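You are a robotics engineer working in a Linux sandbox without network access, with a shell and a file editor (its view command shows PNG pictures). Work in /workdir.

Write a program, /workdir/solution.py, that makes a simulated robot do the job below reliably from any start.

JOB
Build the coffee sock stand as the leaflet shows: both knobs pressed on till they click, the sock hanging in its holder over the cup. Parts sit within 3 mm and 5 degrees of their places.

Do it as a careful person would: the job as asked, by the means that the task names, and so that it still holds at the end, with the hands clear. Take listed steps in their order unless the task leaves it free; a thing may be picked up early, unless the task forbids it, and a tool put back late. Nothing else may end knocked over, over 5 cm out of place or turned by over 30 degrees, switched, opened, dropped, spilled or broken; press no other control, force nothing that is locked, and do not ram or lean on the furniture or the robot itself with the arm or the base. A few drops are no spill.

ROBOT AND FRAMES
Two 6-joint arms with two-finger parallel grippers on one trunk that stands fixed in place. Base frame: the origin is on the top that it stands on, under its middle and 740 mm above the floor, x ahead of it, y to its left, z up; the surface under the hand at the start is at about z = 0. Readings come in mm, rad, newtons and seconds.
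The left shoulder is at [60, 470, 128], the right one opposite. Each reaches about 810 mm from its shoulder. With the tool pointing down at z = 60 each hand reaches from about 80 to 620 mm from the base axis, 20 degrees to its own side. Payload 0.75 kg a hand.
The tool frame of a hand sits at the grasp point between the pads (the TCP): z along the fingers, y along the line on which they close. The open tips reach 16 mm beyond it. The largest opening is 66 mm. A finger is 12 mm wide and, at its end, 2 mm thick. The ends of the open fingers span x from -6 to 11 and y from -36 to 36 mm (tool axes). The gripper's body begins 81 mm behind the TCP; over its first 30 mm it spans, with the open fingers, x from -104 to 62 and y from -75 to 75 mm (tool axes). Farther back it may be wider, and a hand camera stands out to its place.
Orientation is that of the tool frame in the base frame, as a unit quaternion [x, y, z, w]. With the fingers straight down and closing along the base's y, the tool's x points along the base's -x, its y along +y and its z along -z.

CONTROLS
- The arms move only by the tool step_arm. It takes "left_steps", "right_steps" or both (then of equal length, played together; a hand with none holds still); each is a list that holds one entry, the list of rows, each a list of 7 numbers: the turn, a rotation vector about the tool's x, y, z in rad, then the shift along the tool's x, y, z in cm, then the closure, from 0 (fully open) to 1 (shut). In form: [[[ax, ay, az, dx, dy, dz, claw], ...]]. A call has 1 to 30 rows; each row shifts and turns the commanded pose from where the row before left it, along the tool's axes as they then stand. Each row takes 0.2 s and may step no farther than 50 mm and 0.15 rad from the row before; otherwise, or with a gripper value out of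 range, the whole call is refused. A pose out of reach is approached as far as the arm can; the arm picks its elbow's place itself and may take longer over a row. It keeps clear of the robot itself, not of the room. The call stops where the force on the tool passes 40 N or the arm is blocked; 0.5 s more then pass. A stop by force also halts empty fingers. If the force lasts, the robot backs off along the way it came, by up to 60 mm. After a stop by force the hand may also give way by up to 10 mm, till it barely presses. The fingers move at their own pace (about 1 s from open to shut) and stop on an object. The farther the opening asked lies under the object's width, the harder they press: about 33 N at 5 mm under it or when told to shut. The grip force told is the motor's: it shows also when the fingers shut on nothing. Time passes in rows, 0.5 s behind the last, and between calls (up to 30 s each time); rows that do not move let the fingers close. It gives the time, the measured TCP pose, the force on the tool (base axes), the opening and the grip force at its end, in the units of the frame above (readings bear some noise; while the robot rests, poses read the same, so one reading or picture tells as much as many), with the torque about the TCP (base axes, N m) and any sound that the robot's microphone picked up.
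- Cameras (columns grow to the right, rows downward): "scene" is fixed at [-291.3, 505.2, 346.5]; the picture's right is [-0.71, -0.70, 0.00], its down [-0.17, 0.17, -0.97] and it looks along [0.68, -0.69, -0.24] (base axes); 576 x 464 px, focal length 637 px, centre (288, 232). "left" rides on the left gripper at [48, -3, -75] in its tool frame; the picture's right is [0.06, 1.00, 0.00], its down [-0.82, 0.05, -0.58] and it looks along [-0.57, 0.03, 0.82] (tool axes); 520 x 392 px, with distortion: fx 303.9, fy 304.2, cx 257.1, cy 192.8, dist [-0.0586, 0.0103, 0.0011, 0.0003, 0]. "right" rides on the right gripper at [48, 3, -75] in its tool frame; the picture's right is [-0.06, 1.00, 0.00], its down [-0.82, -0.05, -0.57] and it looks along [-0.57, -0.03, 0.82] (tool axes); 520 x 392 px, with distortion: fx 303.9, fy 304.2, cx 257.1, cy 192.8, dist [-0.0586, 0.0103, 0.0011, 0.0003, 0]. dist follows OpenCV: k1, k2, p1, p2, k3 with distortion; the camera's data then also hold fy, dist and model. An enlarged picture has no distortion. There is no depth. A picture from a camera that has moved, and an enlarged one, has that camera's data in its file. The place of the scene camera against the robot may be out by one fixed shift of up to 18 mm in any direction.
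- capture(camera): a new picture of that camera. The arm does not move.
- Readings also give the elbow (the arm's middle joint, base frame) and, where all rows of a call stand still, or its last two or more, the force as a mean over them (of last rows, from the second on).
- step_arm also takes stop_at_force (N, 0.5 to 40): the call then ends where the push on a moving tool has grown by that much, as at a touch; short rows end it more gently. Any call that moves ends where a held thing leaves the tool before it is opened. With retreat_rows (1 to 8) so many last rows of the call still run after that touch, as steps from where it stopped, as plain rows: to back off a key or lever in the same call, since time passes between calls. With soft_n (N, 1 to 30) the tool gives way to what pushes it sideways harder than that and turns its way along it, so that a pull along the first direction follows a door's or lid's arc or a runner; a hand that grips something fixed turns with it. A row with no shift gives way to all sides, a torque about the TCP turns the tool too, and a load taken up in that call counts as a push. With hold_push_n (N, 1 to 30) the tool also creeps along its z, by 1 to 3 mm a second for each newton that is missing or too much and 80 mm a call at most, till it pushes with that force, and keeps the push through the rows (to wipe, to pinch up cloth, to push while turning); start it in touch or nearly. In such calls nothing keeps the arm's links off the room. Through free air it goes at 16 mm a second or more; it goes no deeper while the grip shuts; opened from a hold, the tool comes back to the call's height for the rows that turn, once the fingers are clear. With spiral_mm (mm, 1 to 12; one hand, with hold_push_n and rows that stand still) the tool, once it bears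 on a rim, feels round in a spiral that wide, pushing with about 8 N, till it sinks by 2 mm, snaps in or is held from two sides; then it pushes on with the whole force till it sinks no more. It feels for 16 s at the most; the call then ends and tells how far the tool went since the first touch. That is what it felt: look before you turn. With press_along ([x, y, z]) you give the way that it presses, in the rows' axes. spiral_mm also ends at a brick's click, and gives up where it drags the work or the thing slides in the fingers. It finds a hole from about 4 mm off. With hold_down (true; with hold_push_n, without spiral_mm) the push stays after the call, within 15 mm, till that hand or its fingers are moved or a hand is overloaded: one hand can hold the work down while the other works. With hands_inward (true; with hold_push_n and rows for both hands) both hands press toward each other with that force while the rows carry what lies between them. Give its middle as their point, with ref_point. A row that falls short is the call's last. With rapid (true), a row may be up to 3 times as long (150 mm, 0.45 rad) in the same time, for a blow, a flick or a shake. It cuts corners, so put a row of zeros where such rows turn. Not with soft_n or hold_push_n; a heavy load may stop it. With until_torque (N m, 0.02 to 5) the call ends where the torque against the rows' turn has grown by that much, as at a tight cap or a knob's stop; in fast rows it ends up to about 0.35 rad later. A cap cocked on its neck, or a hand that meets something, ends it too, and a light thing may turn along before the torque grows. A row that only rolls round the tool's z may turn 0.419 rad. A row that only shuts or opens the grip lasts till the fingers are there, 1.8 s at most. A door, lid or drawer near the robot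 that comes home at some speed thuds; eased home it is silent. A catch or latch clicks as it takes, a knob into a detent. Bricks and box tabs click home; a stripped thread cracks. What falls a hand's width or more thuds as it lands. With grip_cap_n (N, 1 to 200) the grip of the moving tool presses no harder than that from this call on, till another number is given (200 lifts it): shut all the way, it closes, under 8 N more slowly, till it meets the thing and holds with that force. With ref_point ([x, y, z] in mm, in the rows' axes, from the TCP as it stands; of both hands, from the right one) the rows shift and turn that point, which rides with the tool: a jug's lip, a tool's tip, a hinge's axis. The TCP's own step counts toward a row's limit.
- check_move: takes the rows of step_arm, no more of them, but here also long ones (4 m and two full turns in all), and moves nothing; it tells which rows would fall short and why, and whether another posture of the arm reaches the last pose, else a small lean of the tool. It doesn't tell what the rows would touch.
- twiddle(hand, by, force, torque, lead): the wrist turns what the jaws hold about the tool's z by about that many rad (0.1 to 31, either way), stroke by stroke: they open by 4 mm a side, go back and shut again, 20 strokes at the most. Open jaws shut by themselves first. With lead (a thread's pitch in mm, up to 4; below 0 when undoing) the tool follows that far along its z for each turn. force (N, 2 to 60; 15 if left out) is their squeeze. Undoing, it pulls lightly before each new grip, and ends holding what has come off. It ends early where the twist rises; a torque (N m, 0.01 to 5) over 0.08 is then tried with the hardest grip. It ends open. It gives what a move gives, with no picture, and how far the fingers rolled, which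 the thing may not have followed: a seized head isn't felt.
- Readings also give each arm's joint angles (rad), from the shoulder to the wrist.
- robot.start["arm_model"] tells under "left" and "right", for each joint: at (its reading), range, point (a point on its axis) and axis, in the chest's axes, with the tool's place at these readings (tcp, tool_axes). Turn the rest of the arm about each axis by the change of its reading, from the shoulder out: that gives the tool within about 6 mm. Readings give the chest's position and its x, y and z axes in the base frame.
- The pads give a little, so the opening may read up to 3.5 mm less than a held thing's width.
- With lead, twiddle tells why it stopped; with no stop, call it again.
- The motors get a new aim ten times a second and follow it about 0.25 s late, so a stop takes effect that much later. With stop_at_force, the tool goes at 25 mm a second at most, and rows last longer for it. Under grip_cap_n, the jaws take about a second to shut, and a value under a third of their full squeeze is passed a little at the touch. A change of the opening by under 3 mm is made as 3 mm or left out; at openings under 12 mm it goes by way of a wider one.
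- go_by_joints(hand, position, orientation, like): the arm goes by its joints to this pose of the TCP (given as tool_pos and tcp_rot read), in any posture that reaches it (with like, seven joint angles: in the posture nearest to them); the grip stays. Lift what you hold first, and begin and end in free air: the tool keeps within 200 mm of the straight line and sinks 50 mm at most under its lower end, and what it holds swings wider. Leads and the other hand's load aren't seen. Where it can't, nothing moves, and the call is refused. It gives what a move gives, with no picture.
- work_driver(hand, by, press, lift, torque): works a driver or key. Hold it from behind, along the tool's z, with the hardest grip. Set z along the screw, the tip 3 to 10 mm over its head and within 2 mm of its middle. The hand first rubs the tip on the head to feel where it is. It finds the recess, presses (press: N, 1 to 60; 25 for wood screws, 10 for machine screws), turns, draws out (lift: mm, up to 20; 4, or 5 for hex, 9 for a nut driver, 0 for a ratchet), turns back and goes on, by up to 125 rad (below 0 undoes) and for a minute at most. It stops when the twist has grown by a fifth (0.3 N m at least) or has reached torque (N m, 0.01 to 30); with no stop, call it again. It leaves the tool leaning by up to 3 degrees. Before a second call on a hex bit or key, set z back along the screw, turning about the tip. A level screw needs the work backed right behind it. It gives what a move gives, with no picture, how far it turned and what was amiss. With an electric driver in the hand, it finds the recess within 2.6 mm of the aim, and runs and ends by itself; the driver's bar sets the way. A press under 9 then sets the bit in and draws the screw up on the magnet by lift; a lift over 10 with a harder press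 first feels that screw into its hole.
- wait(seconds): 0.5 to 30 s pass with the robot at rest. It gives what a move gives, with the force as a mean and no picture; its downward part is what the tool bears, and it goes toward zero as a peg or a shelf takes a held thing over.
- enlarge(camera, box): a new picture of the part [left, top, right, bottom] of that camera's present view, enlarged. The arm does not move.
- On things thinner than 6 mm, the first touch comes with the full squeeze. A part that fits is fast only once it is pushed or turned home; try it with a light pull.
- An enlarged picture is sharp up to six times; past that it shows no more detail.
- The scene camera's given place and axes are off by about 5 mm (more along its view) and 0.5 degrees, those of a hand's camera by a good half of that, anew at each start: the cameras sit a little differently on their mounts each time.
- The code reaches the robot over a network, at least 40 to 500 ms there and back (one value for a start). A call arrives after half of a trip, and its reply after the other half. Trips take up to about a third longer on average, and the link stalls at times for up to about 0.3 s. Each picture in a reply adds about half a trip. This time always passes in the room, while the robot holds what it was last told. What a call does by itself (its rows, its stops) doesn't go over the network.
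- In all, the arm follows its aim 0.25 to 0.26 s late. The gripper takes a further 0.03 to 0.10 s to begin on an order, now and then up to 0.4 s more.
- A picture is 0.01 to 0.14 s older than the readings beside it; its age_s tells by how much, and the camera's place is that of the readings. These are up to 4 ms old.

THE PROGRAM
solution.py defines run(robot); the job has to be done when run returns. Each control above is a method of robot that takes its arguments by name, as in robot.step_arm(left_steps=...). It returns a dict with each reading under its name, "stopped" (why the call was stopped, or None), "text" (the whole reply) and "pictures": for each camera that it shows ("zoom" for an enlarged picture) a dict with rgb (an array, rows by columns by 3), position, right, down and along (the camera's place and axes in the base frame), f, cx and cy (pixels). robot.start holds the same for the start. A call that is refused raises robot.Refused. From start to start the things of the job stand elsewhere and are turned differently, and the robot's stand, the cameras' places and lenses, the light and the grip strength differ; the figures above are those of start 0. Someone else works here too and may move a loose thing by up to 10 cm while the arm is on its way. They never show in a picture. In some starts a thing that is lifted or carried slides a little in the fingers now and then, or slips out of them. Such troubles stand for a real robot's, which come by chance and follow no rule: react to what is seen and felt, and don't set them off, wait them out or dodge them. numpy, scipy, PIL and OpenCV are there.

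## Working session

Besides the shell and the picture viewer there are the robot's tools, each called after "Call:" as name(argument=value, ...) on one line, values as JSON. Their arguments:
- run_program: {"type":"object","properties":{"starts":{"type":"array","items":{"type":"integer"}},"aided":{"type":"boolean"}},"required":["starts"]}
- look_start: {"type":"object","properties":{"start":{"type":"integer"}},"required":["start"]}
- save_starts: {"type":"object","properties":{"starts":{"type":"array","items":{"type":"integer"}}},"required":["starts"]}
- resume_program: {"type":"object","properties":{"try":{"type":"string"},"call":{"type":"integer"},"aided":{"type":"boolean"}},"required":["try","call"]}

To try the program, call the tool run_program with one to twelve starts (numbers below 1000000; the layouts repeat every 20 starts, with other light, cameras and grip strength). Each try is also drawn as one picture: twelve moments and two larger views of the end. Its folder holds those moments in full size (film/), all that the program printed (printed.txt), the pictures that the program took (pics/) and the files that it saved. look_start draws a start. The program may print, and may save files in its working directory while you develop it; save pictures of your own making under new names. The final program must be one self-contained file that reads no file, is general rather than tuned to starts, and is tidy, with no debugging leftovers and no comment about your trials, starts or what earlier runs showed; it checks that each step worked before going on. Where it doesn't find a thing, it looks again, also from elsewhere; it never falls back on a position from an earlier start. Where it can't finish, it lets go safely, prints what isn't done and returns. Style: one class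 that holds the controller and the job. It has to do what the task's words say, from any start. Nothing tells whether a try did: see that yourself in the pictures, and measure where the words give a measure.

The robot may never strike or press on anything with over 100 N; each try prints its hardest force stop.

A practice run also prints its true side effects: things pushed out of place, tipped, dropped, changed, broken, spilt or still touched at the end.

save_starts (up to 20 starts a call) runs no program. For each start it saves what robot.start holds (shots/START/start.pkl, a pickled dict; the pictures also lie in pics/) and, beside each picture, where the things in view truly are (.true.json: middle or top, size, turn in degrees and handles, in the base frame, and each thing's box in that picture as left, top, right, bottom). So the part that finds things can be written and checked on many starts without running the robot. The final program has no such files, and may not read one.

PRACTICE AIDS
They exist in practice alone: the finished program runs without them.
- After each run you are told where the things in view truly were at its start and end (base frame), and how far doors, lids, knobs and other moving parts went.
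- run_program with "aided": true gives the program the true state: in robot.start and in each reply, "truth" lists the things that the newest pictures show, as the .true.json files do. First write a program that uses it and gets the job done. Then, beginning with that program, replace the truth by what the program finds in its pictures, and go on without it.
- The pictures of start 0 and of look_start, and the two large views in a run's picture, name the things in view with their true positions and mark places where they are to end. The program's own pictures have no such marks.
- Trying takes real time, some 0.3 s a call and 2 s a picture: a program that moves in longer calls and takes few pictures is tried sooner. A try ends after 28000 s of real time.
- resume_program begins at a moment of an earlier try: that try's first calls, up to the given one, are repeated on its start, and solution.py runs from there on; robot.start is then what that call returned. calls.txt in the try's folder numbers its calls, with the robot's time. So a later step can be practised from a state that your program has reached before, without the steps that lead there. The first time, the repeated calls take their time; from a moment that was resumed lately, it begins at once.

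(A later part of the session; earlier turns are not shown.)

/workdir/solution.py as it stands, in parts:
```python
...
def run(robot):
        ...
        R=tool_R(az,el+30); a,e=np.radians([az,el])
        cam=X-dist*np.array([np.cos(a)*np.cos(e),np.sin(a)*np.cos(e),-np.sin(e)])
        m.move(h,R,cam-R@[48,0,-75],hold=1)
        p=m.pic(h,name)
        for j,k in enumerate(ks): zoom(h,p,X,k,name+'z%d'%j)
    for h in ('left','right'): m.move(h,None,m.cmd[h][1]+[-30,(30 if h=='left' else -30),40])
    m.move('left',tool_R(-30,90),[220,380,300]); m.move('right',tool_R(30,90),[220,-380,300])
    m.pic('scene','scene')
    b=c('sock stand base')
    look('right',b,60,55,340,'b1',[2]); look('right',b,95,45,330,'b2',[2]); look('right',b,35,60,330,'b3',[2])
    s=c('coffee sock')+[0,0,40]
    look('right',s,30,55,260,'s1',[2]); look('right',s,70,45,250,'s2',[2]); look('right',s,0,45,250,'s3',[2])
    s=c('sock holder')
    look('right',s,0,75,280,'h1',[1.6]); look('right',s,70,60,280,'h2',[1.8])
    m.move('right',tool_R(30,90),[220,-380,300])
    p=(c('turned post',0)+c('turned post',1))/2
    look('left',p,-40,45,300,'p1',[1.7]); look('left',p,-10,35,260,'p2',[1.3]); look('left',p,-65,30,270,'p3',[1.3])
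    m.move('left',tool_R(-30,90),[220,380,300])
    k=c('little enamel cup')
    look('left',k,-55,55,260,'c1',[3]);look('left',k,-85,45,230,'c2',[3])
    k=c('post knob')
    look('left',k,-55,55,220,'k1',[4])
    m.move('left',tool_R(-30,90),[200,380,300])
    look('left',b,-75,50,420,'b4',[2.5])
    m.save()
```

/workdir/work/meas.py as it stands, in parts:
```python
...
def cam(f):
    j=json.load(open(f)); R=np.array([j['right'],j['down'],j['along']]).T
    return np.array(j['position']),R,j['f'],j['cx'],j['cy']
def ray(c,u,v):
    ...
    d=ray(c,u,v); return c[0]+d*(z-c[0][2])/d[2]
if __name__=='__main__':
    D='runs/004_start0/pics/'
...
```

View /workdir/work/g.png

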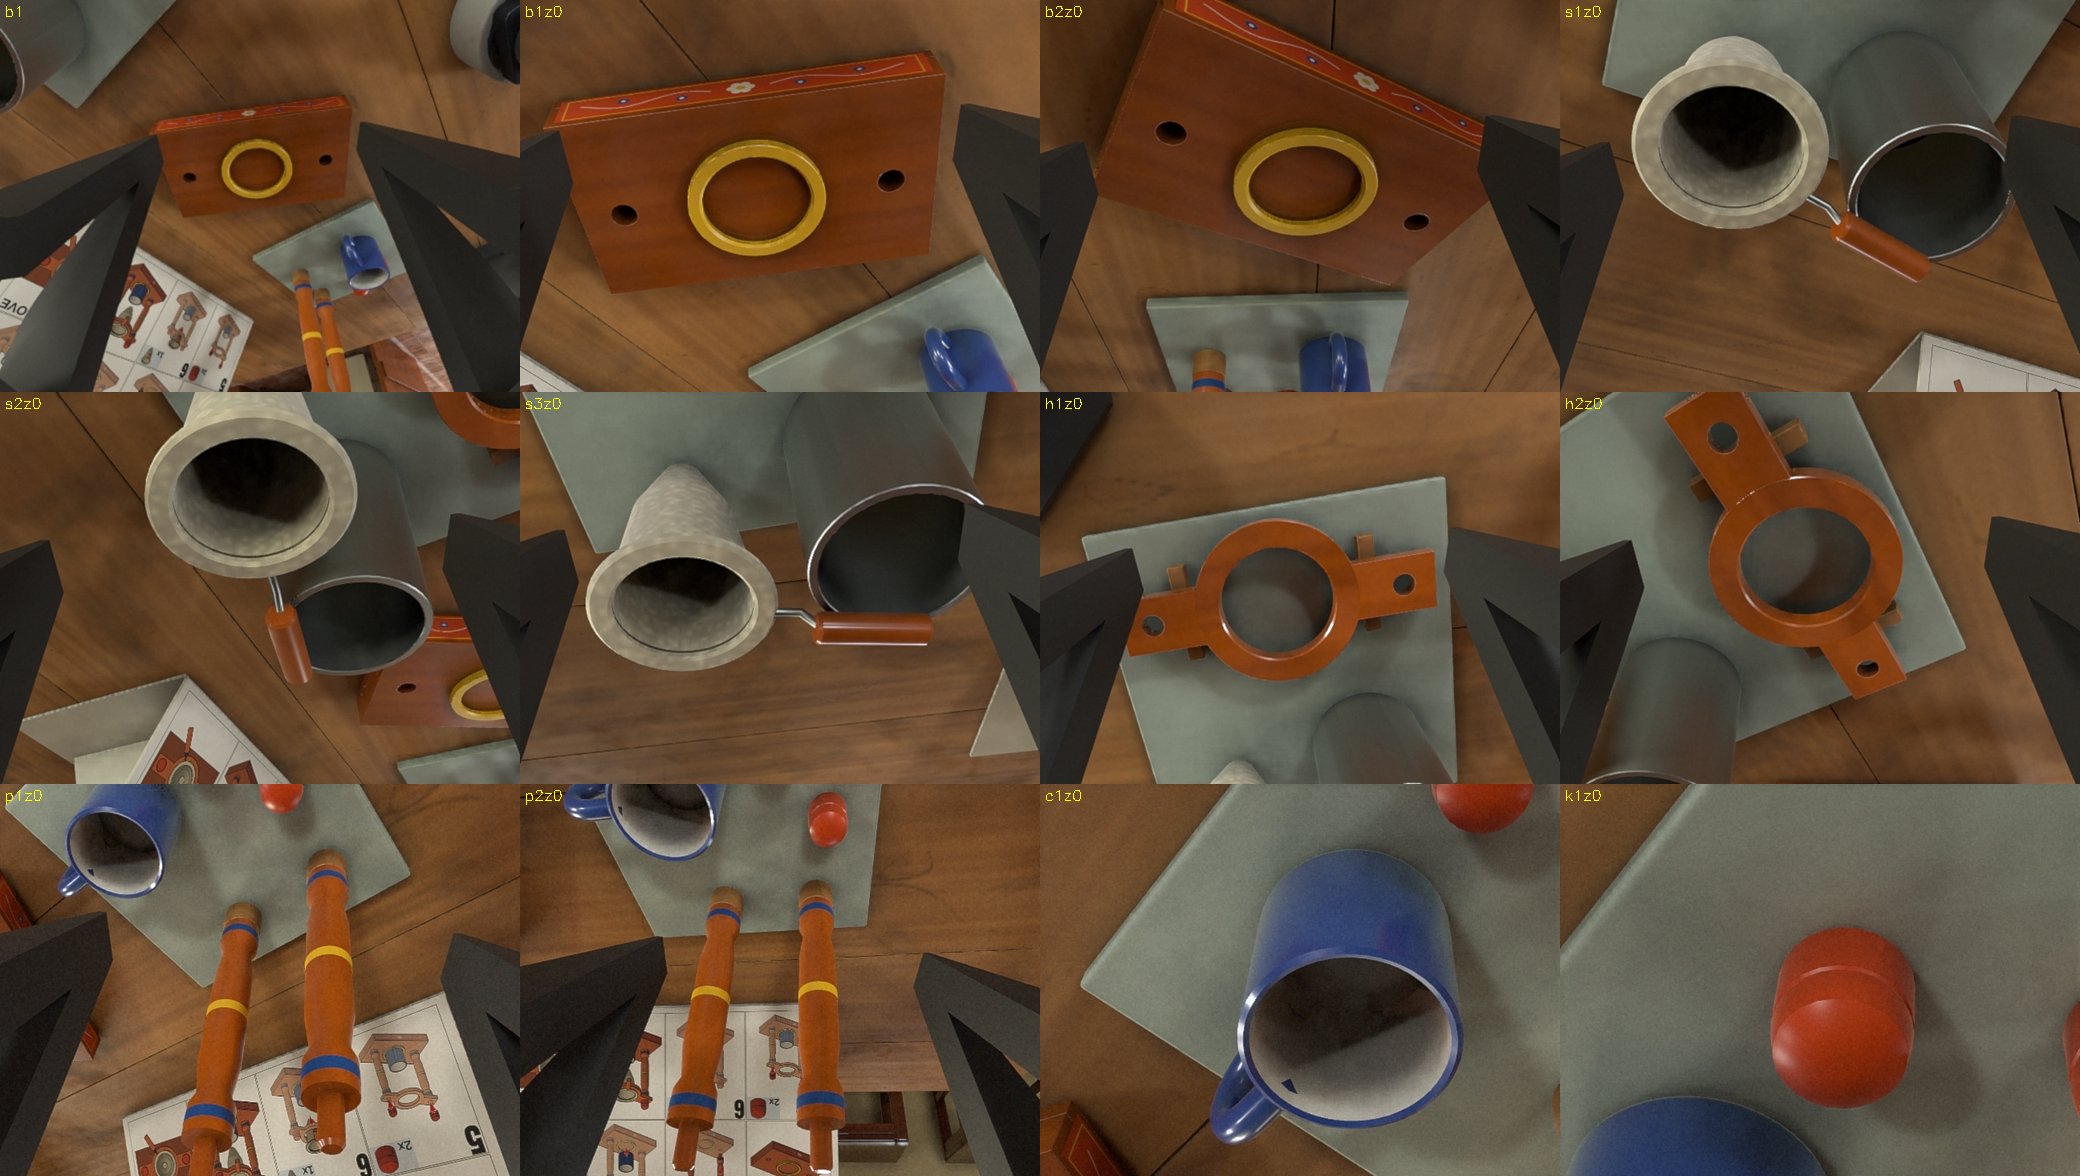

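```bash
cd /workdir; mkdir -p work/src; cat > work/src/10_geom.py <<'E'
from types import SimpleNamespace as Bag

import cv2
import numpy as np
from scipy.spatial.transform import Rotation

# ---------------------------------------------------------------------------
# Poses: 4 x 4 matrices, in mm
# ---------------------------------------------------------------------------

UP = np.array([0.0, 0.0, 1.0])


def unit(v):
    return v / np.maximum(np.linalg.norm(v, axis=-1, keepdims=True), 1e-12)


def turn(vector):
    return cv2.Rodrigues(np.asarray(vector, float))[0]


def turn_vector(matrix):
    return Rotation.from_matrix(matrix[:3, :3]).as_rotvec()


def pose(place=(0, 0, 0), axes=None, yaw=0.0):
    result = np.eye(4)
    result[:3, :3] = turn(UP * np.radians(yaw)) if axes is None else axes
    result[:3, 3] = place
    return result


def inverse(frame):
    return pose(-frame[:3, :3].T @ frame[:3, 3], frame[:3, :3].T)


def carry(frame, points):
    return np.asarray(points, float) @ frame[:3, :3].T + frame[:3, 3]


def shifted(frame, shift):
    return pose(frame[:3, 3] + shift, frame[:3, :3])


def turned(frame, vector, pivot):
    spin = turn(vector)
    return pose(pivot + spin @ (frame[:3, 3] - pivot), spin @ frame[:3, :3])


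def wrap(degrees, period=360.0):
    return (degrees + period / 2) % period - period / 2


def heading(vector):
    return np.degrees(np.arctan2(vector[1], vector[0]))


def yaw_of(frame):
    return heading(frame[:3, 0])


def tilt_of(frame):
    return np.degrees(np.arccos(np.clip(frame[2, 2], -1, 1)))


def turn_between(a, b):
    """The shortest turn that takes direction a to direction b."""
    axis = np.cross(a, b)
    return unit(axis) * np.arctan2(np.linalg.norm(axis), a @ b)


def direction(azimuth, dip=0.0):
    a, d = np.radians([azimuth, dip])
    return np.array([np.cos(a) * np.cos(d), np.sin(a) * np.cos(d), -np.sin(d)])


def tool_axes(azimuth, dip):
    """Fingers pointing along the azimuth and dipping so far, closing level."""
    y, z = direction(azimuth + 90), direction(azimuth, dip)
    return np.column_stack([np.cross(y, z), y, z])


E
cat > work/src/20_shapes.py <<'E'
# ---------------------------------------------------------------------------
# Shapes: unions of turned profiles and drilled blocks, with a paint on each face
# ---------------------------------------------------------------------------

(NONE, ORANGE, BLUE, YELLOW, BROWN, SIDE, DARK, RED, CLOTH, ENAMEL, LINING, STEEL, BOARD,
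 BLACK, TAN) = range(15)


def lathe(rows, frame=None, edges=True):
    """Rows are (radius, height, paint of the face up to the next row), the solid to the left."""
    rows = np.array(rows, float)
    return Bag(kind="lathe", r=rows[:, 0], z=rows[:, 1], paint=rows[:-1, 2].astype(int),
               frame=np.eye(4) if frame is None else frame, edges=edges)


def block(low, high, paints, holes=(), frame=None, edges=True):
    """Paints are those of the faces across x, y and z; holes are (x, y, radius)."""
    return Bag(kind="block", low=np.array(low, float), high=np.array(high, float),
               paint=np.broadcast_to(paints, 3), holes=holes,
               frame=np.eye(4) if frame is None else frame, edges=edges)


def rod(start, end, radius, paint, edges=True):
    start, end = np.array(start, float), np.array(end, float)
    length = np.linalg.norm(end - start)
    frame = pose(start, turn(turn_between(UP, unit(end - start))))
    return lathe([(0, 0, paint), (radius, 0, paint), (radius, length, paint), (0, length, paint)],
                 frame, edges)


def cast_lathe(part, eye, rays):
    r0, r1, z0, z1 = part.r[:-1], part.r[1:], part.z[:-1], part.z[1:]
    flat = np.abs(z1 - z0) < 1e-6
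    slope = (r1 - r0) / np.where(flat, 1, z1 - z0)
    dx, dy, dz = rays[:, 0:1], rays[:, 1:2], rays[:, 2:3] + 1e-12
    at_eye = r0 + slope * (eye[2] - z0)
    a = dx * dx + dy * dy - (slope * dz) ** 2 + 1e-12
    b = eye[0] * dx + eye[1] * dy - at_eye * slope * dz
    square = b * b - a * (eye[0] ** 2 + eye[1] ** 2 - at_eye ** 2)
    root = np.sqrt(np.maximum(square, 0))
    depth = (z0 - eye[2]) / dz
    out = np.hypot(eye[0] + depth * dx, eye[1] + depth * dy)
    depth = np.where(flat & (depth > 0) & ((out - r0) * (out - r1) <= 0), depth, np.inf)
    for t in ((-b - root) / a, (-b + root) / a):
        z = eye[2] + t * dz
        hit = ~flat & (square > 0) & (t > 0) & ((z - z0) * (z - z1) <= 0)
        depth = np.where(hit, np.minimum(depth, t), depth)
    return depth.min(1), part.paint[depth.argmin(1)]


def cast_block(part, eye, rays):
    t0, t1 = (part.low - eye) / (rays + 1e-12), (part.high - eye) / (rays + 1e-12)
    near = np.minimum(t0, t1)
    depth, face = near.max(1), near.argmax(1)
    hit = (depth < np.maximum(t0, t1).min(1)) & (depth > 0)
    spot = eye + depth[:, None] * rays
    for x, y, radius in part.holes:
        hit &= np.hypot(spot[:, 0] - x, spot[:, 1] - y) > radius
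    return np.where(hit, depth, np.inf), part.paint[face]


def cast(bodies, eye, rays):
    """Depth and paint of what each ray meets first among the (shape, pose) pairs."""
    depth, paint = np.full(len(rays), np.inf), np.full(len(rays), NONE)
    for shape, frame in bodies:
        for part in shape:
            back = inverse(frame @ part.frame)
            caster = cast_lathe if part.kind == "lathe" else cast_block
            d, p = caster(part, carry(back, eye), rays @ back[:3, :3].T)
            nearer = d < depth
            depth, paint = np.where(nearer, d, depth), np.where(nearer, p, paint)
    return depth, paint


def lathe_edges(part, eye, gap):
    points, tangents = [], []
    faces = unit(np.column_stack([np.diff(part.z), -np.diff(part.r)]))
    away, bearing = np.hypot(eye[0], eye[1]), np.arctan2(eye[1], eye[0])
    for i, (r, z) in enumerate(zip(part.r, part.z)):
        if r < 0.5:
            continue
        angle = np.linspace(0, 2 * np.pi, int(np.clip(2 * np.pi * r / gap, 16, 160)), False)
        beside = [j for j in (i - 1, i) if 0 <= j < len(faces)]
        facing = np.array([faces[j, 0] * (away * np.cos(angle - bearing) - r)
                           + faces[j, 1] * (eye[2] - z) > 0 for j in beside])
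        marked = len(beside) == 1 or part.paint[i - 1] != part.paint[i]
        angle = angle[facing.any(0) if marked else facing[0] != facing[1]]
        points.append(np.column_stack([r * np.cos(angle), r * np.sin(angle), z + 0 * angle]))
        tangents.append(np.column_stack([-np.sin(angle), np.cos(angle), 0 * angle]))
    for j, (out, up) in enumerate(faces):
        length = np.hypot(part.r[j + 1] - part.r[j], part.z[j + 1] - part.z[j])
        cosine = (out * part.r[j] - up * (eye[2] - part.z[j])) / (out * away + 1e-9)
        if out < 0.05 or abs(cosine) >= 1 or length < 1:
            continue
        count = int(np.ceil(length / gap))
        share = (np.arange(count)[:, None] + 0.5) / count
        for angle in bearing + np.arccos(cosine) * np.array([-1, 1]):
            a, b = (np.array([part.r[k] * np.cos(angle), part.r[k] * np.sin(angle), part.z[k]])
                    for k in (j, j + 1))
            points.append(a + share * (b - a))
            tangents.append(np.tile(unit(b - a), (count, 1)))
    return np.vstack(points), np.vstack(tangents)


def block_edges(part, eye, gap):
    points, tangents = [np.zeros((0, 3))], [np.zeros((0, 3))]
    ends = np.array([part.low, part.high])
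    facing = np.array([eye < part.low, eye > part.high])
    for axis, u, v in ((0, 1, 2), (1, 2, 0), (2, 0, 1)):
        count = int(np.ceil((part.high[axis] - part.low[axis]) / (1.5 * gap)))
        for i, j in ((0, 0), (0, 1), (1, 0), (1, 1)):
            if facing[i, u] or facing[j, v]:
                line = np.zeros((count, 3))
                line[:, axis] = np.linspace(*ends[:, axis], 2 * count + 1)[1::2]
                line[:, u], line[:, v] = ends[i, u], ends[j, v]
                points.append(line)
                tangents.append(np.tile(np.eye(3)[axis], (count, 1)))
    return np.vstack(points), np.vstack(tangents)


def shape_edges(shape, frame, eye, gap):
    """Points and tangents on the outlines and paint borders of a shape, as seen from the eye."""
    points, tangents = [], []
    for part in shape:
        if part.edges:
            place = frame @ part.frame
            finder = lathe_edges if part.kind == "lathe" else block_edges
            p, t = finder(part, carry(inverse(place), eye), gap)
            points.append(carry(place, p))
            tangents.append(t @ place[:3, :3].T)
    return np.vstack(points), np.vstack(tangents)


E
cat > work/src/25_parts.py <<'E'
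# The kit. Each part's origin is in the middle of the face that it rests on when built in.
SPAN = 75.0             # from the middle of the base or the holder to a hole
BASE_TOP = 30.0
POST_SHOULDER = 175.0
POST_TIP = 200.0
TENON = 18.0
HOLDER_THICK = 12.0
BOARD_TOP = 10.0


def make_post(a=7.0, b=14.0, c=84.0, d=91.0, e=161.0, f=168.0, rc=13.2, rb=12.7, rn=10.0, rp=6.0, rt=7.0, n0=20., n1=28., n2=50., dr=0.3):
    return [lathe([
        (0, -TENON, ORANGE), (rt - 1.5, -TENON, ORANGE), (rt, -TENON + 2, ORANGE), (rt, 0, ORANGE),
        (rc, 0, ORANGE), (rc, a - .01, BLUE), (rc + dr, a, BLUE), (rc + dr, b, BLUE), (rc, b + .01, ORANGE), (rc, n0, ORANGE), (rn, n1, ORANGE),
        (rb, n2, ORANGE), (rb, c - .01, YELLOW), (rb + dr, c, YELLOW), (rb + dr, d, YELLOW), (rb, d + .01, ORANGE), (rb, 175 - n2, ORANGE), (rn, 175 - n1, ORANGE),
        (rc, 175 - n0, ORANGE), (rc, e - .01, BLUE), (rc + dr, e, BLUE), (rc + dr, f, BLUE), (rc, f + .01, ORANGE), (rc, 175, ORANGE), (rp, 175, ORANGE),
        (rp, 197.5, ORANGE), (rp - 1.5, 200, ORANGE), (0, 200, ORANGE)])]


def make_base(ro=38.0, ri=30.5, ch=1.5, h=36.0, rh=7.5, span=75.0, top=30., co=0.5):
    return [block((-100, -60, 0), (100, 60, top), (BROWN, SIDE, BROWN), [(-span, 0, rh), (span, 0, rh)]),
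            lathe([(ro, top, YELLOW), (ro, h - co, YELLOW), (ro - co, h, YELLOW), (ri + ch, h, YELLOW), (ri, h - ch, YELLOW), (ri, top, YELLOW)]),
            *(lathe([(rh, top, DARK), (rh, 10, DARK), (0, 10, DARK)], pose((x, 0, 0))) for x in (-span, span))]


def make_holder(ro=48.0, ri=34.0, w=17.0, rh=6.5, span=75.0):
    return [lathe([(ri, 0, ORANGE), (ro, 0, ORANGE), (ro, 12, ORANGE), (ri, 12, ORANGE), (ri, 0, ORANGE)]),
            block((44, -w, 0), (94, w, 12), ORANGE, [(span, 0, rh)]),
            block((-94, -w, 0), (-44, w, 12), ORANGE, [(-span, 0, rh)]),
            *(lathe([(rh, 12, ORANGE), (rh, 0, ORANGE)], pose((x, 0, 0))) for x in (-span, span))]


def make_knob(r=13.0, r1=12.6, r2=12.2, z2=22.0, r3=7.0, z3=26.0, z1=14.):
    return [lathe([(0, 0, RED), (r, 0, RED), (r, z1, RED), (r1, z1 + .1, RED), (r2, z2, RED), (r3, z3, RED), (0, 27, RED)])]


def make_cup(r=29.0, ri=26.5, rb=27.0, zb=2.0, zi=57., ct=0.8):
    return [lathe([(0, 0, ENAMEL), (rb, 0, ENAMEL), (r, zb, ENAMEL), (r, 58 - ct, ENAMEL), (r - ct, 58, ENAMEL), (ri + .5, 58, ENAMEL), (ri, zi, LINING),
                   (ri, 3, LINING), (0, 3, LINING)])]


def make_ear(x1=45., z1=50., x2=57., z2=45., x3=61., z3=33., x4=56., z4=21., x5=44., z5=15., z0=48., z6=13., r=5.):
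    p = [(28, 0, z0), (x1, 0, z1), (x2, 0, z2), (x3, 0, z3), (x4, 0, z4), (x5, 0, z5), (28, 0, z6)]
    return [lathe([(r, 0, ENAMEL), (r, np.linalg.norm(np.subtract(b, a)), ENAMEL)], rod(a, b, r, ENAMEL).frame) for a, b in zip(p, p[1:])]


def make_sock(ro=38.0, ri=29.0, zt=6.0, c=1.5, r0=31.0, z1=-45., r1=27., z2=-80., r2=15., r3=5., h0=55., h1=105., hz=12., hr=7.):
    return [lathe([(0, -97, CLOTH), (r3, -97, CLOTH), (r2, z2, CLOTH), (r1, z1, CLOTH), (r0, 0, CLOTH), (ro - c, 0, CLOTH), (ro, c, CLOTH), (ro, zt - c, CLOTH), (ro - c, zt, CLOTH),
                   (ri + c, zt, CLOTH), (ri, zt - c, LINING), (ri, 0, LINING), (r1 - 2, z1, LINING), (0, -90, LINING)]),
            rod((h0, 0, hz), (h1, 0, hz), hr, ORANGE)]


POST, BASE, HOLDER, KNOB, SOCK = make_post(), make_base(), make_holder(), make_knob(), make_sock()
CUP = make_cup() + make_ear()
SOCKET = [lathe([(13.8, -20, TAN), (13.8, 0, TAN), (0, 0, TAN)], edges=False)]
CAN = [lathe([(37.5, -100, STEEL), (37.5, 0, STEEL), (35, 0, STEEL), (35, -100, STEEL)], edges=False)]

E
cat > work/src/30_vision.py <<'E'
# ---------------------------------------------------------------------------
# Pictures
# ---------------------------------------------------------------------------

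def make_view(picture):
    left, _, right = np.linalg.svd(np.column_stack([picture[k] for k in ("right", "down", "along")]))
    rgb = cv2.GaussianBlur(np.asarray(picture["rgb"], np.float32), (0, 0), 0.6)
    return Bag(frame=pose(picture["position"], left @ right), eye=np.array(picture["position"], float),
               focal=np.array([picture["f"], picture.get("fy", picture["f"])], float),
               centre=np.array([picture["cx"], picture["cy"]], float) - 0.5,
               lens=np.array(picture.get("dist", np.zeros(5)), float), rgb=rgb,
               size=np.array(rgb.shape[1::-1]))


def project(view, points):
    """Pixel of each point; what is behind the camera or far to its side lands outside."""
    local = (np.asarray(points, float) - view.eye) @ view.frame[:3, :3]
    depth = np.maximum(local[..., 2], 1e-3)
    x, y = np.clip(local[..., 0] / depth, -2, 2), np.clip(local[..., 1] / depth, -2, 2)
    k1, k2, p1, p2, k3 = view.lens
    rr = x * x + y * y
    swell = 1 + rr * (k1 + rr * (k2 + rr * k3))
    bent = np.stack([x * swell + 2 * p1 * x * y + p2 * (rr + 2 * x * x),
                     y * swell + 2 * p2 * x * y + p1 * (rr + 2 * y * y)], -1)
    return bent * view.focal + view.centre


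def rays_at(view, pixels):
    flat = (np.reshape(pixels, (-1, 1, 2)) - view.centre) / view.focal
    flat = cv2.undistortPoints(flat, np.eye(3), view.lens)[:, 0]
    return unit(np.column_stack([flat, np.ones(len(flat))]) @ view.frame[:3, :3].T)


def inside(view, pixels, margin=0):
    return np.all((pixels >= margin) & (pixels <= view.size - 1 - margin), -1)


def sample(image, pixels):
    pixels = np.asarray(pixels, np.float32)
    return cv2.remap(image, pixels[..., 0], pixels[..., 1], cv2.INTER_LINEAR,
                     borderMode=cv2.BORDER_REPLICATE)


def tint(rgb):
    """Redness against green, blueness against green, and brightness, all logarithmic."""
    log = np.log(rgb + 12.0)
    return np.stack([log[..., 0] - log[..., 1], log[..., 2] - log[..., 1], log.mean(-1)], -1)


def likeness(tints, paint):
    return np.ones(tints.shape[:-1])


def visible_edges(view, shape, frame, others, spacing):
    """The edge points of a shape that this view shows, with the paints on their two sides."""
    distance = np.linalg.norm(frame[:3, 3] - view.eye)
    points, tangents = shape_edges(shape, frame, view.eye, max(spacing * distance / view.focal[0], 0.7))
    pixels = project(view, points)
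    keep = inside(view, pixels, 4)
    points, tangents, pixels = points[keep], tangents[keep], pixels[keep]
    reach = np.linalg.norm(points - view.eye, axis=1)
    across = unit(np.cross(tangents, points - view.eye))
    step = across * np.clip(1.2 * reach / view.focal[0], 0.35, 0.9)[:, None]
    sides = np.vstack([points - step, points + step])
    depth, paint = cast([(shape, frame), *others], view.eye, unit(sides - view.eye))
    depth, paint = depth.reshape(2, -1), paint.reshape(2, -1)
    along = unit(project(view, points + 0.1 * tangents) - pixels)
    normal = along[:, ::-1] * [1, -1]
    normal *= np.sign(np.sum(normal * (project(view, points + step) - pixels), 1))[:, None]
    keep = (np.abs(depth.min(0) - reach) < 9) & (paint[0] != paint[1])
    return Bag(points=points[keep], pixels=pixels[keep], normal=normal[keep], paint=paint[:, keep])


def match_edges(view, edges, reach):
    """For each edge point the offset along its normal at which the picture shows that edge."""
    offsets = np.arange(-reach - 3, reach + 4, dtype=float)
    line = edges.pixels[:, None] + offsets[None, :, None] * edges.normal[:, None]
    sideways = edges.normal[:, None, ::-1] * [1, -1]
    colour = sum(sample(view.rgb, line + s * sideways) for s in (-1.2, 0, 1.2)) / 3
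    tints = tint(colour)
    before, after = (tints[:, :-6] + tints[:, 1:-5]) / 2, (tints[:, 5:-1] + tints[:, 6:]) / 2
    fitting = likeness(before, edges.paint[0][:, None]) * likeness(after, edges.paint[1][:, None])
    blend = np.concatenate([tints[..., :2], 0.5 * tints[..., 2:]], -1)
    slope = np.linalg.norm(blend[:, 2:] - blend[:, :-2], axis=-1)
    mid, low, high = slope[:, 2:-2], slope[:, 1:-3], slope[:, 3:-1]
    offsets = offsets[3:-3]
    score = fitting * mid / (mid + 0.15) * ((mid >= low) & (mid >= high)) * inside(view, line[:, 3:-3], 2)
    best = (score * np.exp(-0.5 * (offsets / reach) ** 2)).argmax(1)
    pick = np.arange(len(best)), best
    bend = np.maximum(2 * mid[pick] - low[pick] - high[pick], 1e-6)
    return offsets[best] + np.clip(0.5 * (high[pick] - low[pick]) / bend, -0.5, 0.5), score[pick]


def edge_slopes(view, points, normal, pivot):
    """How far each edge point moves along its normal for a turn about the pivot and a shift."""
    pixels = project(view, points)
    by_shift = np.column_stack([np.sum((project(view, points + 0.01 * axis) - pixels) * normal, 1)
                                for axis in np.eye(3)]) / 0.01
    return np.hstack([np.cross(points - pivot, by_shift), by_shift])


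def fit_shape(views, shape, guess, others=(), slack=10.0, lean=6.0, spin=10.0):
    """Moves a shape from the guess till its edges lie on those in the views.

    slack (mm), lean and spin (degrees) say how far off the guess may be."""
    frame = guess
    doubt = np.array([*np.radians([lean, lean, spin]), slack, slack, slack])
    search, weight, normal_matrix = slack, np.zeros(1), np.diag(doubt ** -2.0)
    for _ in range(12):
        found, finest = [], True
        for view in views:
            per_mm = view.focal[0] / np.linalg.norm(frame[:3, 3] - view.eye)
            reach = int(np.clip(search * per_mm, 3, 60))
            finest &= reach == 3
            edges = visible_edges(view, shape, frame, others, 4.0)
            if len(edges.points):
                offset, score = match_edges(view, edges, reach)
                found.append((view, edges, edges.pixels + offset[:, None] * edges.normal, score, reach))
        if not found:
            return Bag(pose=guess, support=0.0, count=0, doubt=doubt)
        start = frame
        for width in (1.0, 0.6, 0.35, 0.25, 0.25):
            rows, misses, weights = [], [], []
            for view, edges, seen, score, reach in found:
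                points = carry(frame @ inverse(start), edges.points)
                miss = np.sum((seen - project(view, points)) * edges.normal, 1)
                rows.append(edge_slopes(view, points, edges.normal, frame[:3, 3]))
                misses.append(miss)
                weights.append(score / (1 + (miss / max(width * reach, 1.0)) ** 2) ** 2)
            slopes, miss, weight = np.vstack(rows), np.concatenate(misses), np.concatenate(weights)
            drift = np.concatenate([turn_vector(frame @ inverse(guess)), frame[:3, 3] - guess[:3, 3]])
            normal_matrix = slopes.T @ (slopes * weight[:, None]) + np.diag(doubt ** -2.0)
            move = np.linalg.solve(normal_matrix, slopes.T @ (weight * miss) - drift / doubt ** 2)
            frame = shifted(turned(frame, move[:3], frame[:3, 3]), move[3:])
        moved = max(np.abs(carry(frame @ inverse(start), e.points) - e.points).max() for _, e, *_ in found)
        if finest and moved < 0.1:
            break
        search = min(search, max(0.55 * search, moved))
    score = np.concatenate([f[3] for f in found])
    good = (np.abs(miss) < 1.2) & (score > 0.12)
    return Bag(pose=frame, support=good.mean(), count=int(good.sum()),
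               doubt=np.sqrt(np.diag(np.linalg.inv(normal_matrix))), found=found, miss=miss, good=good)


E
cat > work/dev.py <<'E'
import glob, pickle, json, sys, time
import numpy as np, cv2
np.set_printoptions(precision=2,suppress=True,linewidth=200)
def load(upto='99'):
    src=''.join(open(f).read() for f in sorted(glob.glob('/workdir/work/src/*.py')) if f.split('/')[-1][:2]<=upto)
    g={'__name__':'sol'}; exec(compile(src,'sol','exec'),g); return g
G=load(); globals().update({k:v for k,v in G.items() if not k.startswith('__')})
def overlay(view,fits,scale=1,text=None):
    im=np.ascontiguousarray(view.rgb[:,:,::-1].clip(0,255).astype('uint8'))
    if scale!=1: im=cv2.resize(im,None,fx=scale,fy=scale)
    for f in fits:
        if not hasattr(f,'found'): continue
        i=0
        for v,e,seen,score,reach in f.found:
            n=len(seen)
            if v is view:
                for p,g in zip(e.pixels,f.good[i:i+n]):
                    cv2.circle(im,tuple((((p+.5)*scale-.5)*16).astype(int)),12,(0,255,0) if g else (255,0,255),-1,cv2.LINE_AA,4)
            i+=n
    if text: cv2.putText(im,text,(4,16),0,0.5,(0,255,255),1)
    return im
def grid(out,ims,cols):
    h=max(i.shape[0] for i in ims); w=max(i.shape[1] for i in ims)
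    o=[np.pad(i,((0,h-i.shape[0]),(0,w-i.shape[1]),(0,0))) for i in ims]
    while len(o)%cols: o.append(np.zeros((h,w,3),np.uint8))
    cv2.imwrite(out,np.vstack([np.hstack(o[i:i+cols]) for i in range(0,len(o),cols)]))
def truth_poses(things):
    out={}
    for t in things:
        if 'size' not in t: continue
        c=np.array(t['centre'],float); n=t['name']; y=t['yaw']
        if n=='sock stand base': out['base']=pose(c-[0,0,18],yaw=y)
        if n=='turned post': out.setdefault('posts',[]).append(pose(c-[0,0,91],yaw=y))
        if n=='post knob': out.setdefault('knobs',[]).append(pose(c-[0,0,13.8],yaw=y))
        if n=='sock holder': out['holder']=pose(c-[0,0,6],yaw=y)
        if n=='little enamel cup': out['cup']=pose(c-[0,0,29]-18.5*direction(y),yaw=y)
        if n=='coffee sock': out['sock']=pose(c+[0,0,39]-33.5*direction(y),yaw=y)
        if n=='post board': out['pboard']=pose(c*[1,1,0],yaw=y)
        if n=='sock board': out['sboard']=pose(c*[1,1,0],yaw=y)
        if n=='sock stand leaflet': out['leaflet']=pose(c*[1,1,0],yaw=y)
    return out
def start_truth(s):
    th={}
    for cam in ['scene','left','right']:
        for t in json.load(open(f'/workdir/shots/{s%20}/pics/000_{cam}.true.json'))['things']:
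            th[(t['name'],tuple(t.get('centre',[0])))]=t
    return truth_poses(th.values())
E
cat > work/t1.py <<'E'
from dev import *
ims=[]
for s in (10,):
    L=pickle.load(open(f'/workdir/runs/006_start{s}/log.pkl','rb')); T=start_truth(s)
    for e in L:
        if e['box'] is None: continue
        v=make_view(e['pic']); n=e['name']
        todo={'b':[(BASE,T['base'])],'s':[(SOCK,T['sock'])],'h':[(HOLDER,T['holder'])],'p':[(POST,p) for p in T['posts']],'c':[(CUP,T['cup'])],'k':[(KNOB,k) for k in T['knobs']]}[n[0]]
        fs=[]
        for sh,g in todo:
            t=time.time(); f=fit_shape([v],sh,g,[(SOCKET,p) for p in T['posts']],slack=20); fs.append(f)
            print(n,f.pose[:3,3]-g[:3,3],np.degrees(turn_vector(f.pose@inverse(g))),'%.2f'%f.support,f.count,'%.2fs'%(time.time()-t))
        ims.append(overlay(v,fs,text=n))
grid('/workdir/work/g.png',ims,4)
E
cd work; python3 t1.py
```

```text
b1z0 [ 12.18  -4.47 -13.12] [ 2.34 -1.27  2.65] 0.55 242 0.07s
b2z0 [ -1.86   2.91 -22.72] [ 3.06 -1.01 -1.9 ] 0.50 219 0.08s
b3z0 [ 12.1  -11.24  -1.11] [-1.53 -1.78  2.02] 0.81 374 0.08s
s1z0 [ -0.09 -10.54   3.72] [-4.75  0.44  1.84] 0.51 181 0.07s
s2z0 [ -7.58 -10.69   0.73] [-5.04  1.77  2.  ] 0.69 245 0.06s
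s3z0 [ 5.12 -6.92  8.55] [-4.65 -0.61  1.03] 0.55 208 0.05s
h1z0 [  7.16 -13.66  -0.63] [-4.22 -2.42  2.12] 0.84 201 0.06s
h2z0 [  1.13 -15.43  -1.96] [-2.46  0.36  1.84] 0.80 236 0.06s
p1z0 [12.9   5.72  9.92] [  1.38  -3.13 -13.15] 0.78 242 0.08s
p1z0 [15.56  4.02 11.98] [ -0.5   -5.16 -10.23] 0.70 198 0.07s
p2z0 [  6.01 -12.8   15.97] [ -0.19  -4.25 -19.1 ] 0.83 227 0.08s
p2z0 [ 22.08 -18.53  -2.11] [1.01 1.89 9.94] 0.66 168 0.07s
p3z0 [ 1.52 16.01  5.22] [ 1.56 -2.25  1.29] 0.72 217 0.08s
p3z0 [ 2.51 16.37  0.8 ] [ 1.69 -2.07  3.85] 0.72 191 0.07s
c1z0 [12.14 -7.48  5.03] [ 0.32 -3.17 -1.02] 0.81 338 0.06s
c2z0 [ 8.61 -0.89  0.77] [ 1.05 -3.   -1.  ] 0.82 354 0.06s
k1z0 [ 9.   -3.49  3.93] [-0.56 -4.57  2.89] 0.78 128 0.05s
k1z0 [-21.16  20.51  45.18] [ 8.26 -5.38  0.37] 0.37 19 0.04s
b4z0 [ 16.19 -24.9  -12.66] [-5.4   2.4  -1.81] 0.65 294 0.05s
```

View /workdir/work/g.png

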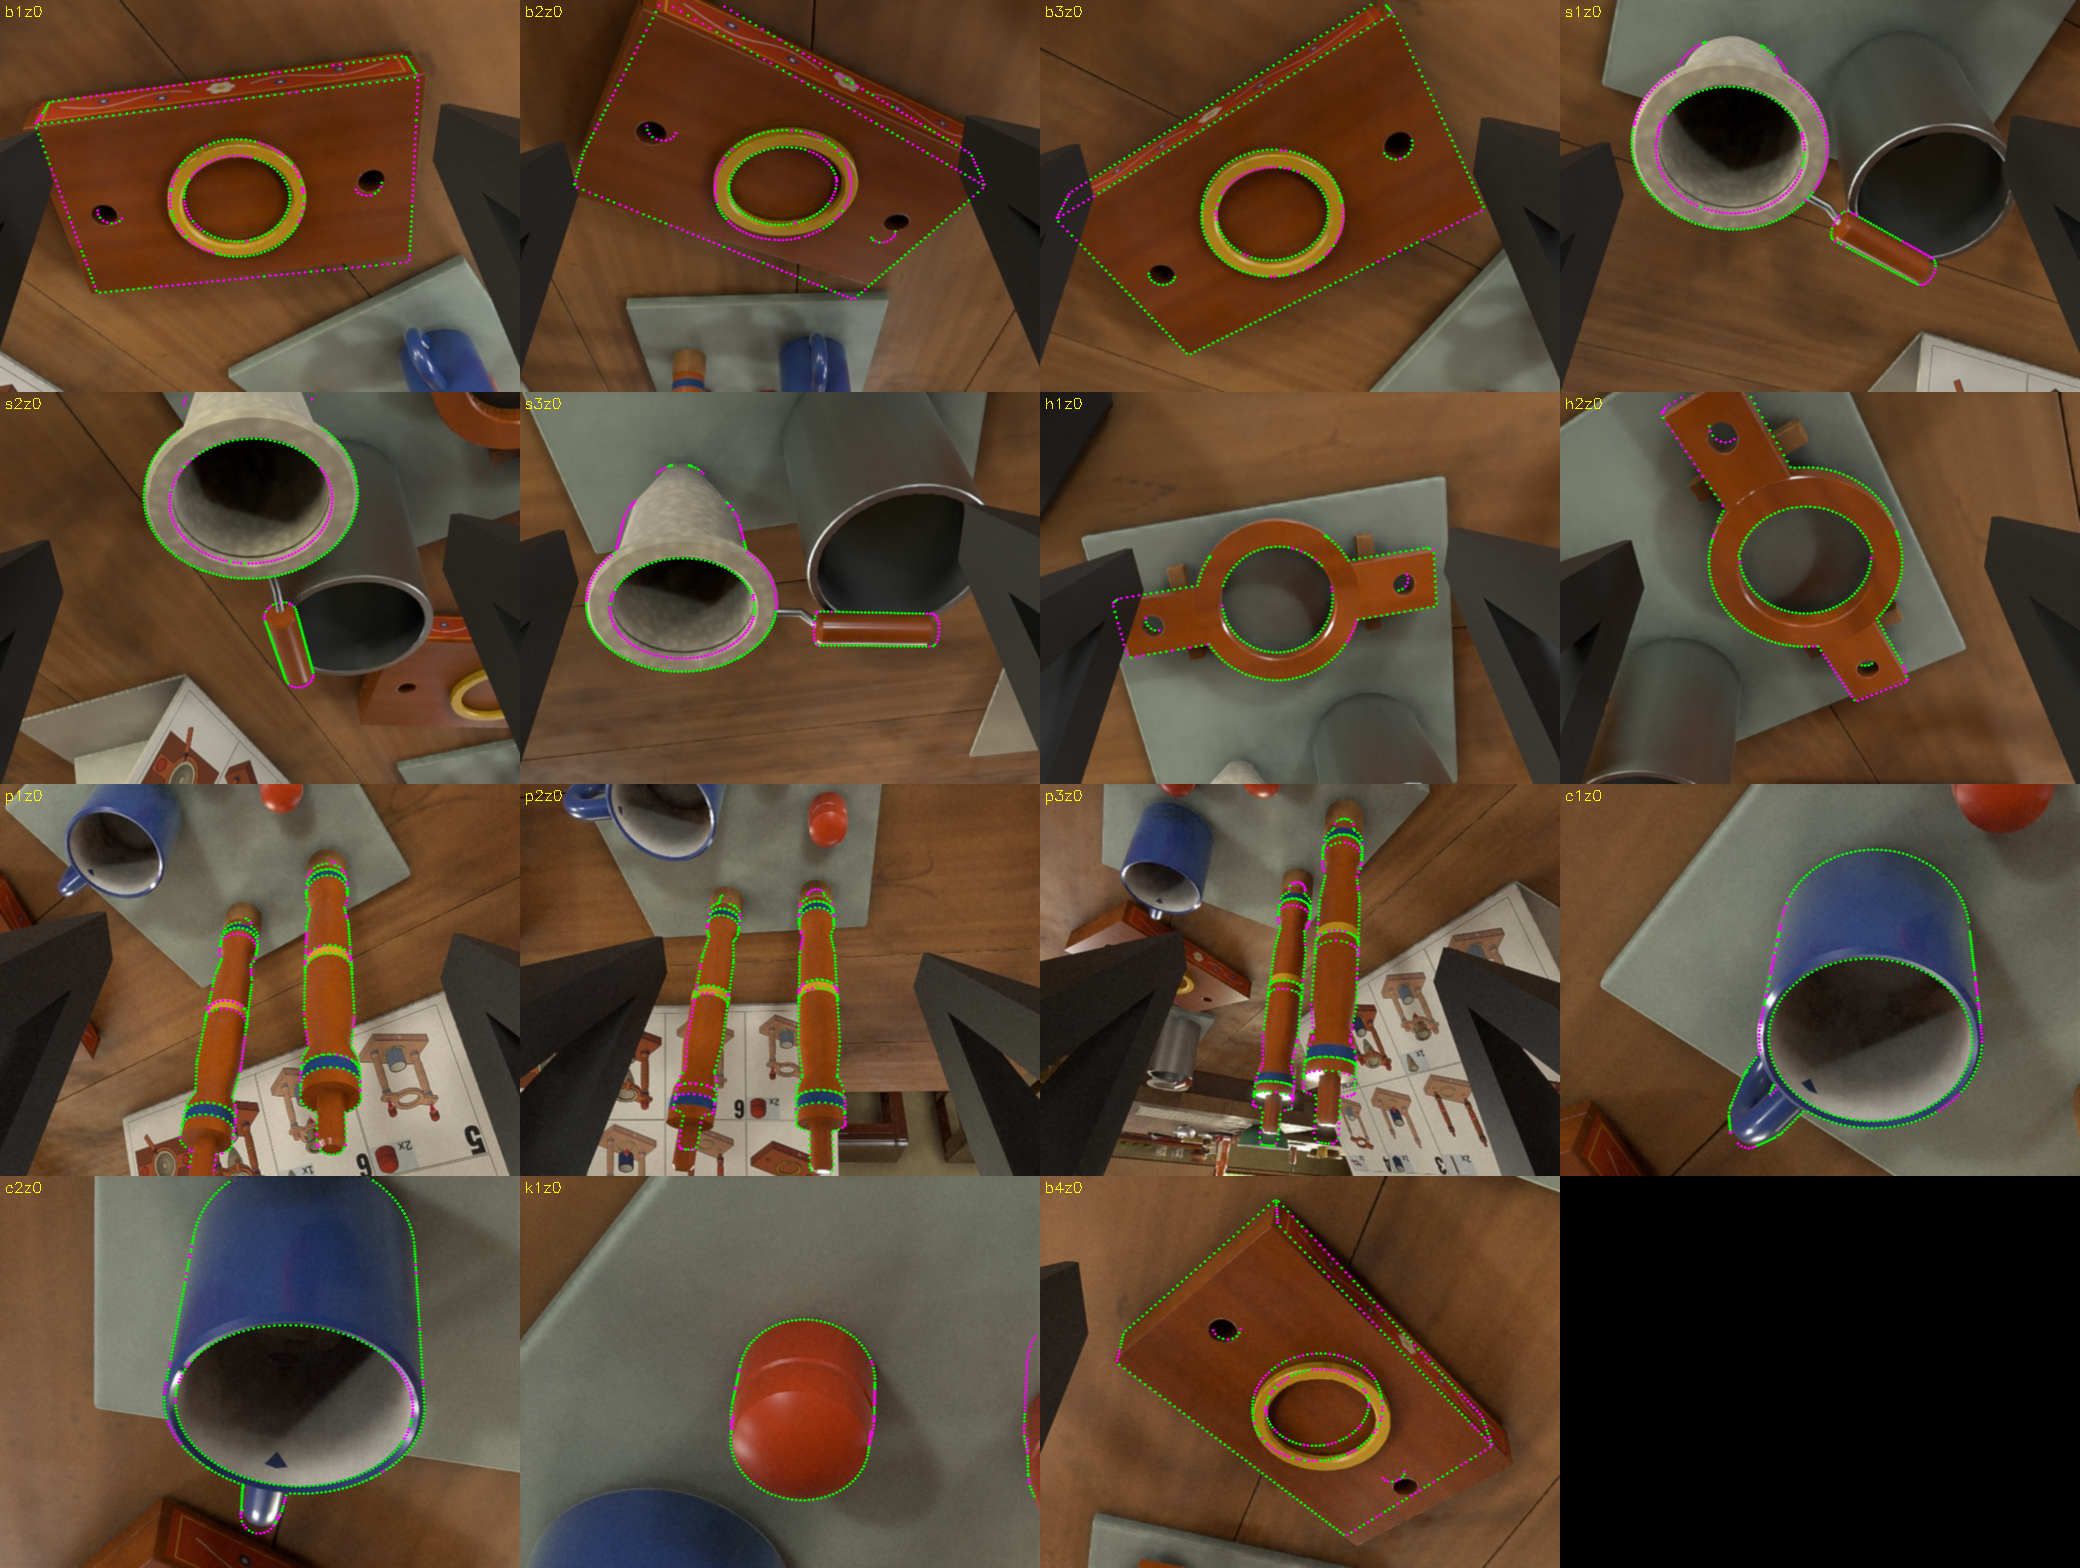

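```bash
cd /workdir/work; cat > t2.py <<'E'
from dev import *
import collections
names='NONE ORANGE BLUE YELLOW BROWN SIDE DARK RED CLOTH ENAMEL LINING STEEL BOARD BLACK TAN'.split()
acc=collections.defaultdict(list); med=collections.defaultdict(list)
PB=[block((-100,-100,0),(100,100,10),BOARD)]
TB=[block((50,-400,-1),(480,400,0),BLACK)]
def doit(v,T,cam):
    objs=[('base',BASE,T.get('base')),('sock',SOCK,T.get('sock')),('holder',HOLDER,T.get('holder')),('cup',CUP,T.get('cup'))]+[('post',POST,p) for p in T.get('posts',[])]+[('knob',KNOB,p) for p in T.get('knobs',[])]
    u=np.stack(np.meshgrid(np.arange(0,v.size[0],2.),np.arange(0,v.size[1],2.)),-1); rays=rays_at(v,u)
    tt=tint(v.rgb[::2,::2])
    fitted=[]
    for n,sh,g in objs:
        if g is None or not inside(v,project(v,g[:3,3]),10): continue
        f=fit_shape([v],sh,g,slack=8 if cam=='scene' else 15,lean=1 if cam=='scene' else 4); fitted.append((sh,f.pose))
        if f.support<0.62: continue
        d,p=cast([(sh,f.pose)],v.eye,rays); p=p.reshape(u.shape[:2])
        for l in np.unique(p):
            if l==0: continue
            m=cv2.erode((p==l).astype('uint8'),np.ones((2,2)))>0
            m&=np.ptp(v.rgb[::2,::2],axis=2)>10 if l not in (DARK,LINING) else True
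            if m.sum()>6: acc[n,names[l]].append(tt[m][np.random.randint(m.sum(),size=50)]); med[n,names[l]].append(np.median(tt[m],0))
    d,p=cast(fitted+[(PB,T[k]) for k in('pboard','sboard') if k in T]+[(TB,np.eye(4))],v.eye,rays); p=p.reshape(u.shape[:2])
    for l,n in((BOARD,'board'),(BLACK,'table')):
        m=cv2.erode((p==l).astype('uint8'),np.ones((9,9)))>0
        m&=(v.rgb[::2,::2].max(2)>60)
        if m.sum()>100: acc[n,''].append(tt[m][np.random.randint(m.sum(),size=50)]); med[n,''].append(np.median(tt[m],0))
    if cam!='scene' and v.lens[0]!=0:
        x=tt[90:110,5:20].reshape(-1,3); acc['finger',''].append(x[:50]); med['finger',''].append(np.median(x,0))
for s in range(20):
    d=pickle.load(open(f'../shots/{s}/start.pkl','rb')); T=start_truth(s)
    for cam,p in d['pictures'].items(): doit(make_view(p),T,cam)
for s in (4,8,10,19):
    for e in pickle.load(open(f'/workdir/runs/006_start{s}/log.pkl','rb')):
        doit(make_view(e['pic']),start_truth(s),e['cam'])
for k in sorted(acc):
    a=np.vstack(acc[k]); m=np.array(med[k])
    print('%-16s'%(k[0]+' '+k[1]),len(m),'px 10/50/90',*np.percentile(a,[10,50,90],axis=0).T,' medians 3/97',*np.percentile(m,[3,97],axis=0).T)
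import matplotlib; matplotlib.use('Agg'); import matplotlib.pyplot as plt
plt.figure(figsize=(14,10))
for i,k in enumerate(sorted(acc)):
    a=np.vstack(acc[k]); a=a[np.random.randint(len(a),size=500)]; plt.scatter(a[:,0],a[:,1],s=6,label=str(k),color=plt.cm.tab20(i))
plt.legend(markerscale=3); plt.grid(); plt.tight_layout(); plt.savefig('g.png',dpi=90)
E
time python3 t2.py
```

```text
base BROWN       60 px 10/50/90 [0.21 0.69 0.76] [-1.05 -0.78 -0.19] [3.66 3.93 4.22]  medians 3/97 [0.2  0.76] [-0.9  -0.17] [3.69 4.25]
base DARK        49 px 10/50/90 [0.17 0.64 0.8 ] [-0.73 -0.32 -0.07] [2.76 3.48 4.07]  medians 3/97 [0.17 0.79] [-0.76 -0.12] [2.91 4.11]
base SIDE        42 px 10/50/90 [0.37 0.73 0.92] [-0.79 -0.6  -0.25] [3.67 4.06 4.44]  medians 3/97 [0.24 0.86] [-0.75 -0.22] [3.63 4.42]
base YELLOW      60 px 10/50/90 [0.2  0.34 0.6 ] [-1.39 -1.08 -0.19] [3.67 4.43 4.76]  medians 3/97 [0.16 0.67] [-1.36 -0.14] [3.59 4.72]
board            182 px 10/50/90 [0.   0.07 0.17] [-0.23 -0.17 -0.12] [4.25 4.61 4.89]  medians 3/97 [-0.02  0.11] [-0.22 -0.11] [4.35 4.94]
cup ENAMEL       72 px 10/50/90 [-0.22 -0.11  0.03] [0.11 0.34 0.48] [4.04 4.37 4.69]  medians 3/97 [-0.22  0.09] [-0.11  0.45] [4.03 4.59]
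cup LINING       65 px 10/50/90 [0.06 0.16 0.26] [-0.23 -0.15 -0.07] [3.42 4.03 4.95]  medians 3/97 [0.06 0.23] [-0.21 -0.08] [3.55 4.79]
finger           100 px 10/50/90 [0.11 0.17 0.39] [-0.4  -0.15 -0.08] [3.56 3.87 4.29]  medians 3/97 [0.07 0.21] [-0.19 -0.06] [3.43 4.1 ]
holder ORANGE    32 px 10/50/90 [0.13 0.66 0.76] [-1.11 -0.72 -0.11] [3.72 4.12 4.4 ]  medians 3/97 [0.11 0.75] [-1.  -0.1] [3.64 4.47]
knob RED         72 px 10/50/90 [0.09 0.89 1.06] [-0.79 -0.47 -0.1 ] [3.93 4.25 4.64]  medians 3/97 [-0.06  0.99] [-0.65  0.35] [3.9  4.88]
post BLUE        76 px 10/50/90 [-0.4   0.1   0.69] [-0.93  0.23  0.46] [4.02 4.3  4.52]  medians 3/97 [-0.4   0.74] [-0.99  0.47] [4.   4.56]
post ORANGE      112 px 10/50/90 [0.39 0.67 0.76] [-1.15 -0.86 -0.27] [3.92 4.27 4.53]  medians 3/97 [0.28 0.75] [-1.01 -0.25] [3.94 4.5 ]
post YELLOW      77 px 10/50/90 [0.25 0.36 0.7 ] [-1.38 -1.17 -0.79] [4.05 4.52 4.83]  medians 3/97 [0.2  0.74] [-1.38 -0.18] [3.92 4.89]
sock CLOTH       40 px 10/50/90 [0.07 0.16 0.23] [-0.28 -0.19 -0.11] [3.95 4.62 4.95]  medians 3/97 [0.06 0.24] [-0.28 -0.1 ] [3.9  4.92]
sock LINING      36 px 10/50/90 [0.06 0.15 0.26] [-0.29 -0.2  -0.07] [2.83 3.99 4.72]  medians 3/97 [0.06 0.22] [-0.28 -0.07] [3.14 4.55]
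sock ORANGE      37 px 10/50/90 [0.17 0.53 0.73] [-0.84 -0.51 -0.14] [3.83 4.25 4.67]  medians 3/97 [0.16 0.73] [-0.83 -0.09] [3.78 4.63]
table            184 px 10/50/90 [0.31 0.42 0.51] [-0.61 -0.5  -0.31] [4.02 4.34 4.64]  medians 3/97 [0.32 0.5 ] [-0.6  -0.37] [4.07 4.63]Traceback (most recent call last):
  File "/workdir/work/t2.py", line 38, in <module>
    import matplotlib; matplotlib.use('Agg'); import matplotlib.pyplot as plt
    ^^^^^^^^^^^^^^^^^
ModuleNotFoundError: No module named 'matplotlib'

real	1m22.659s
user	1m36.504s
sys	0m8.312s
```

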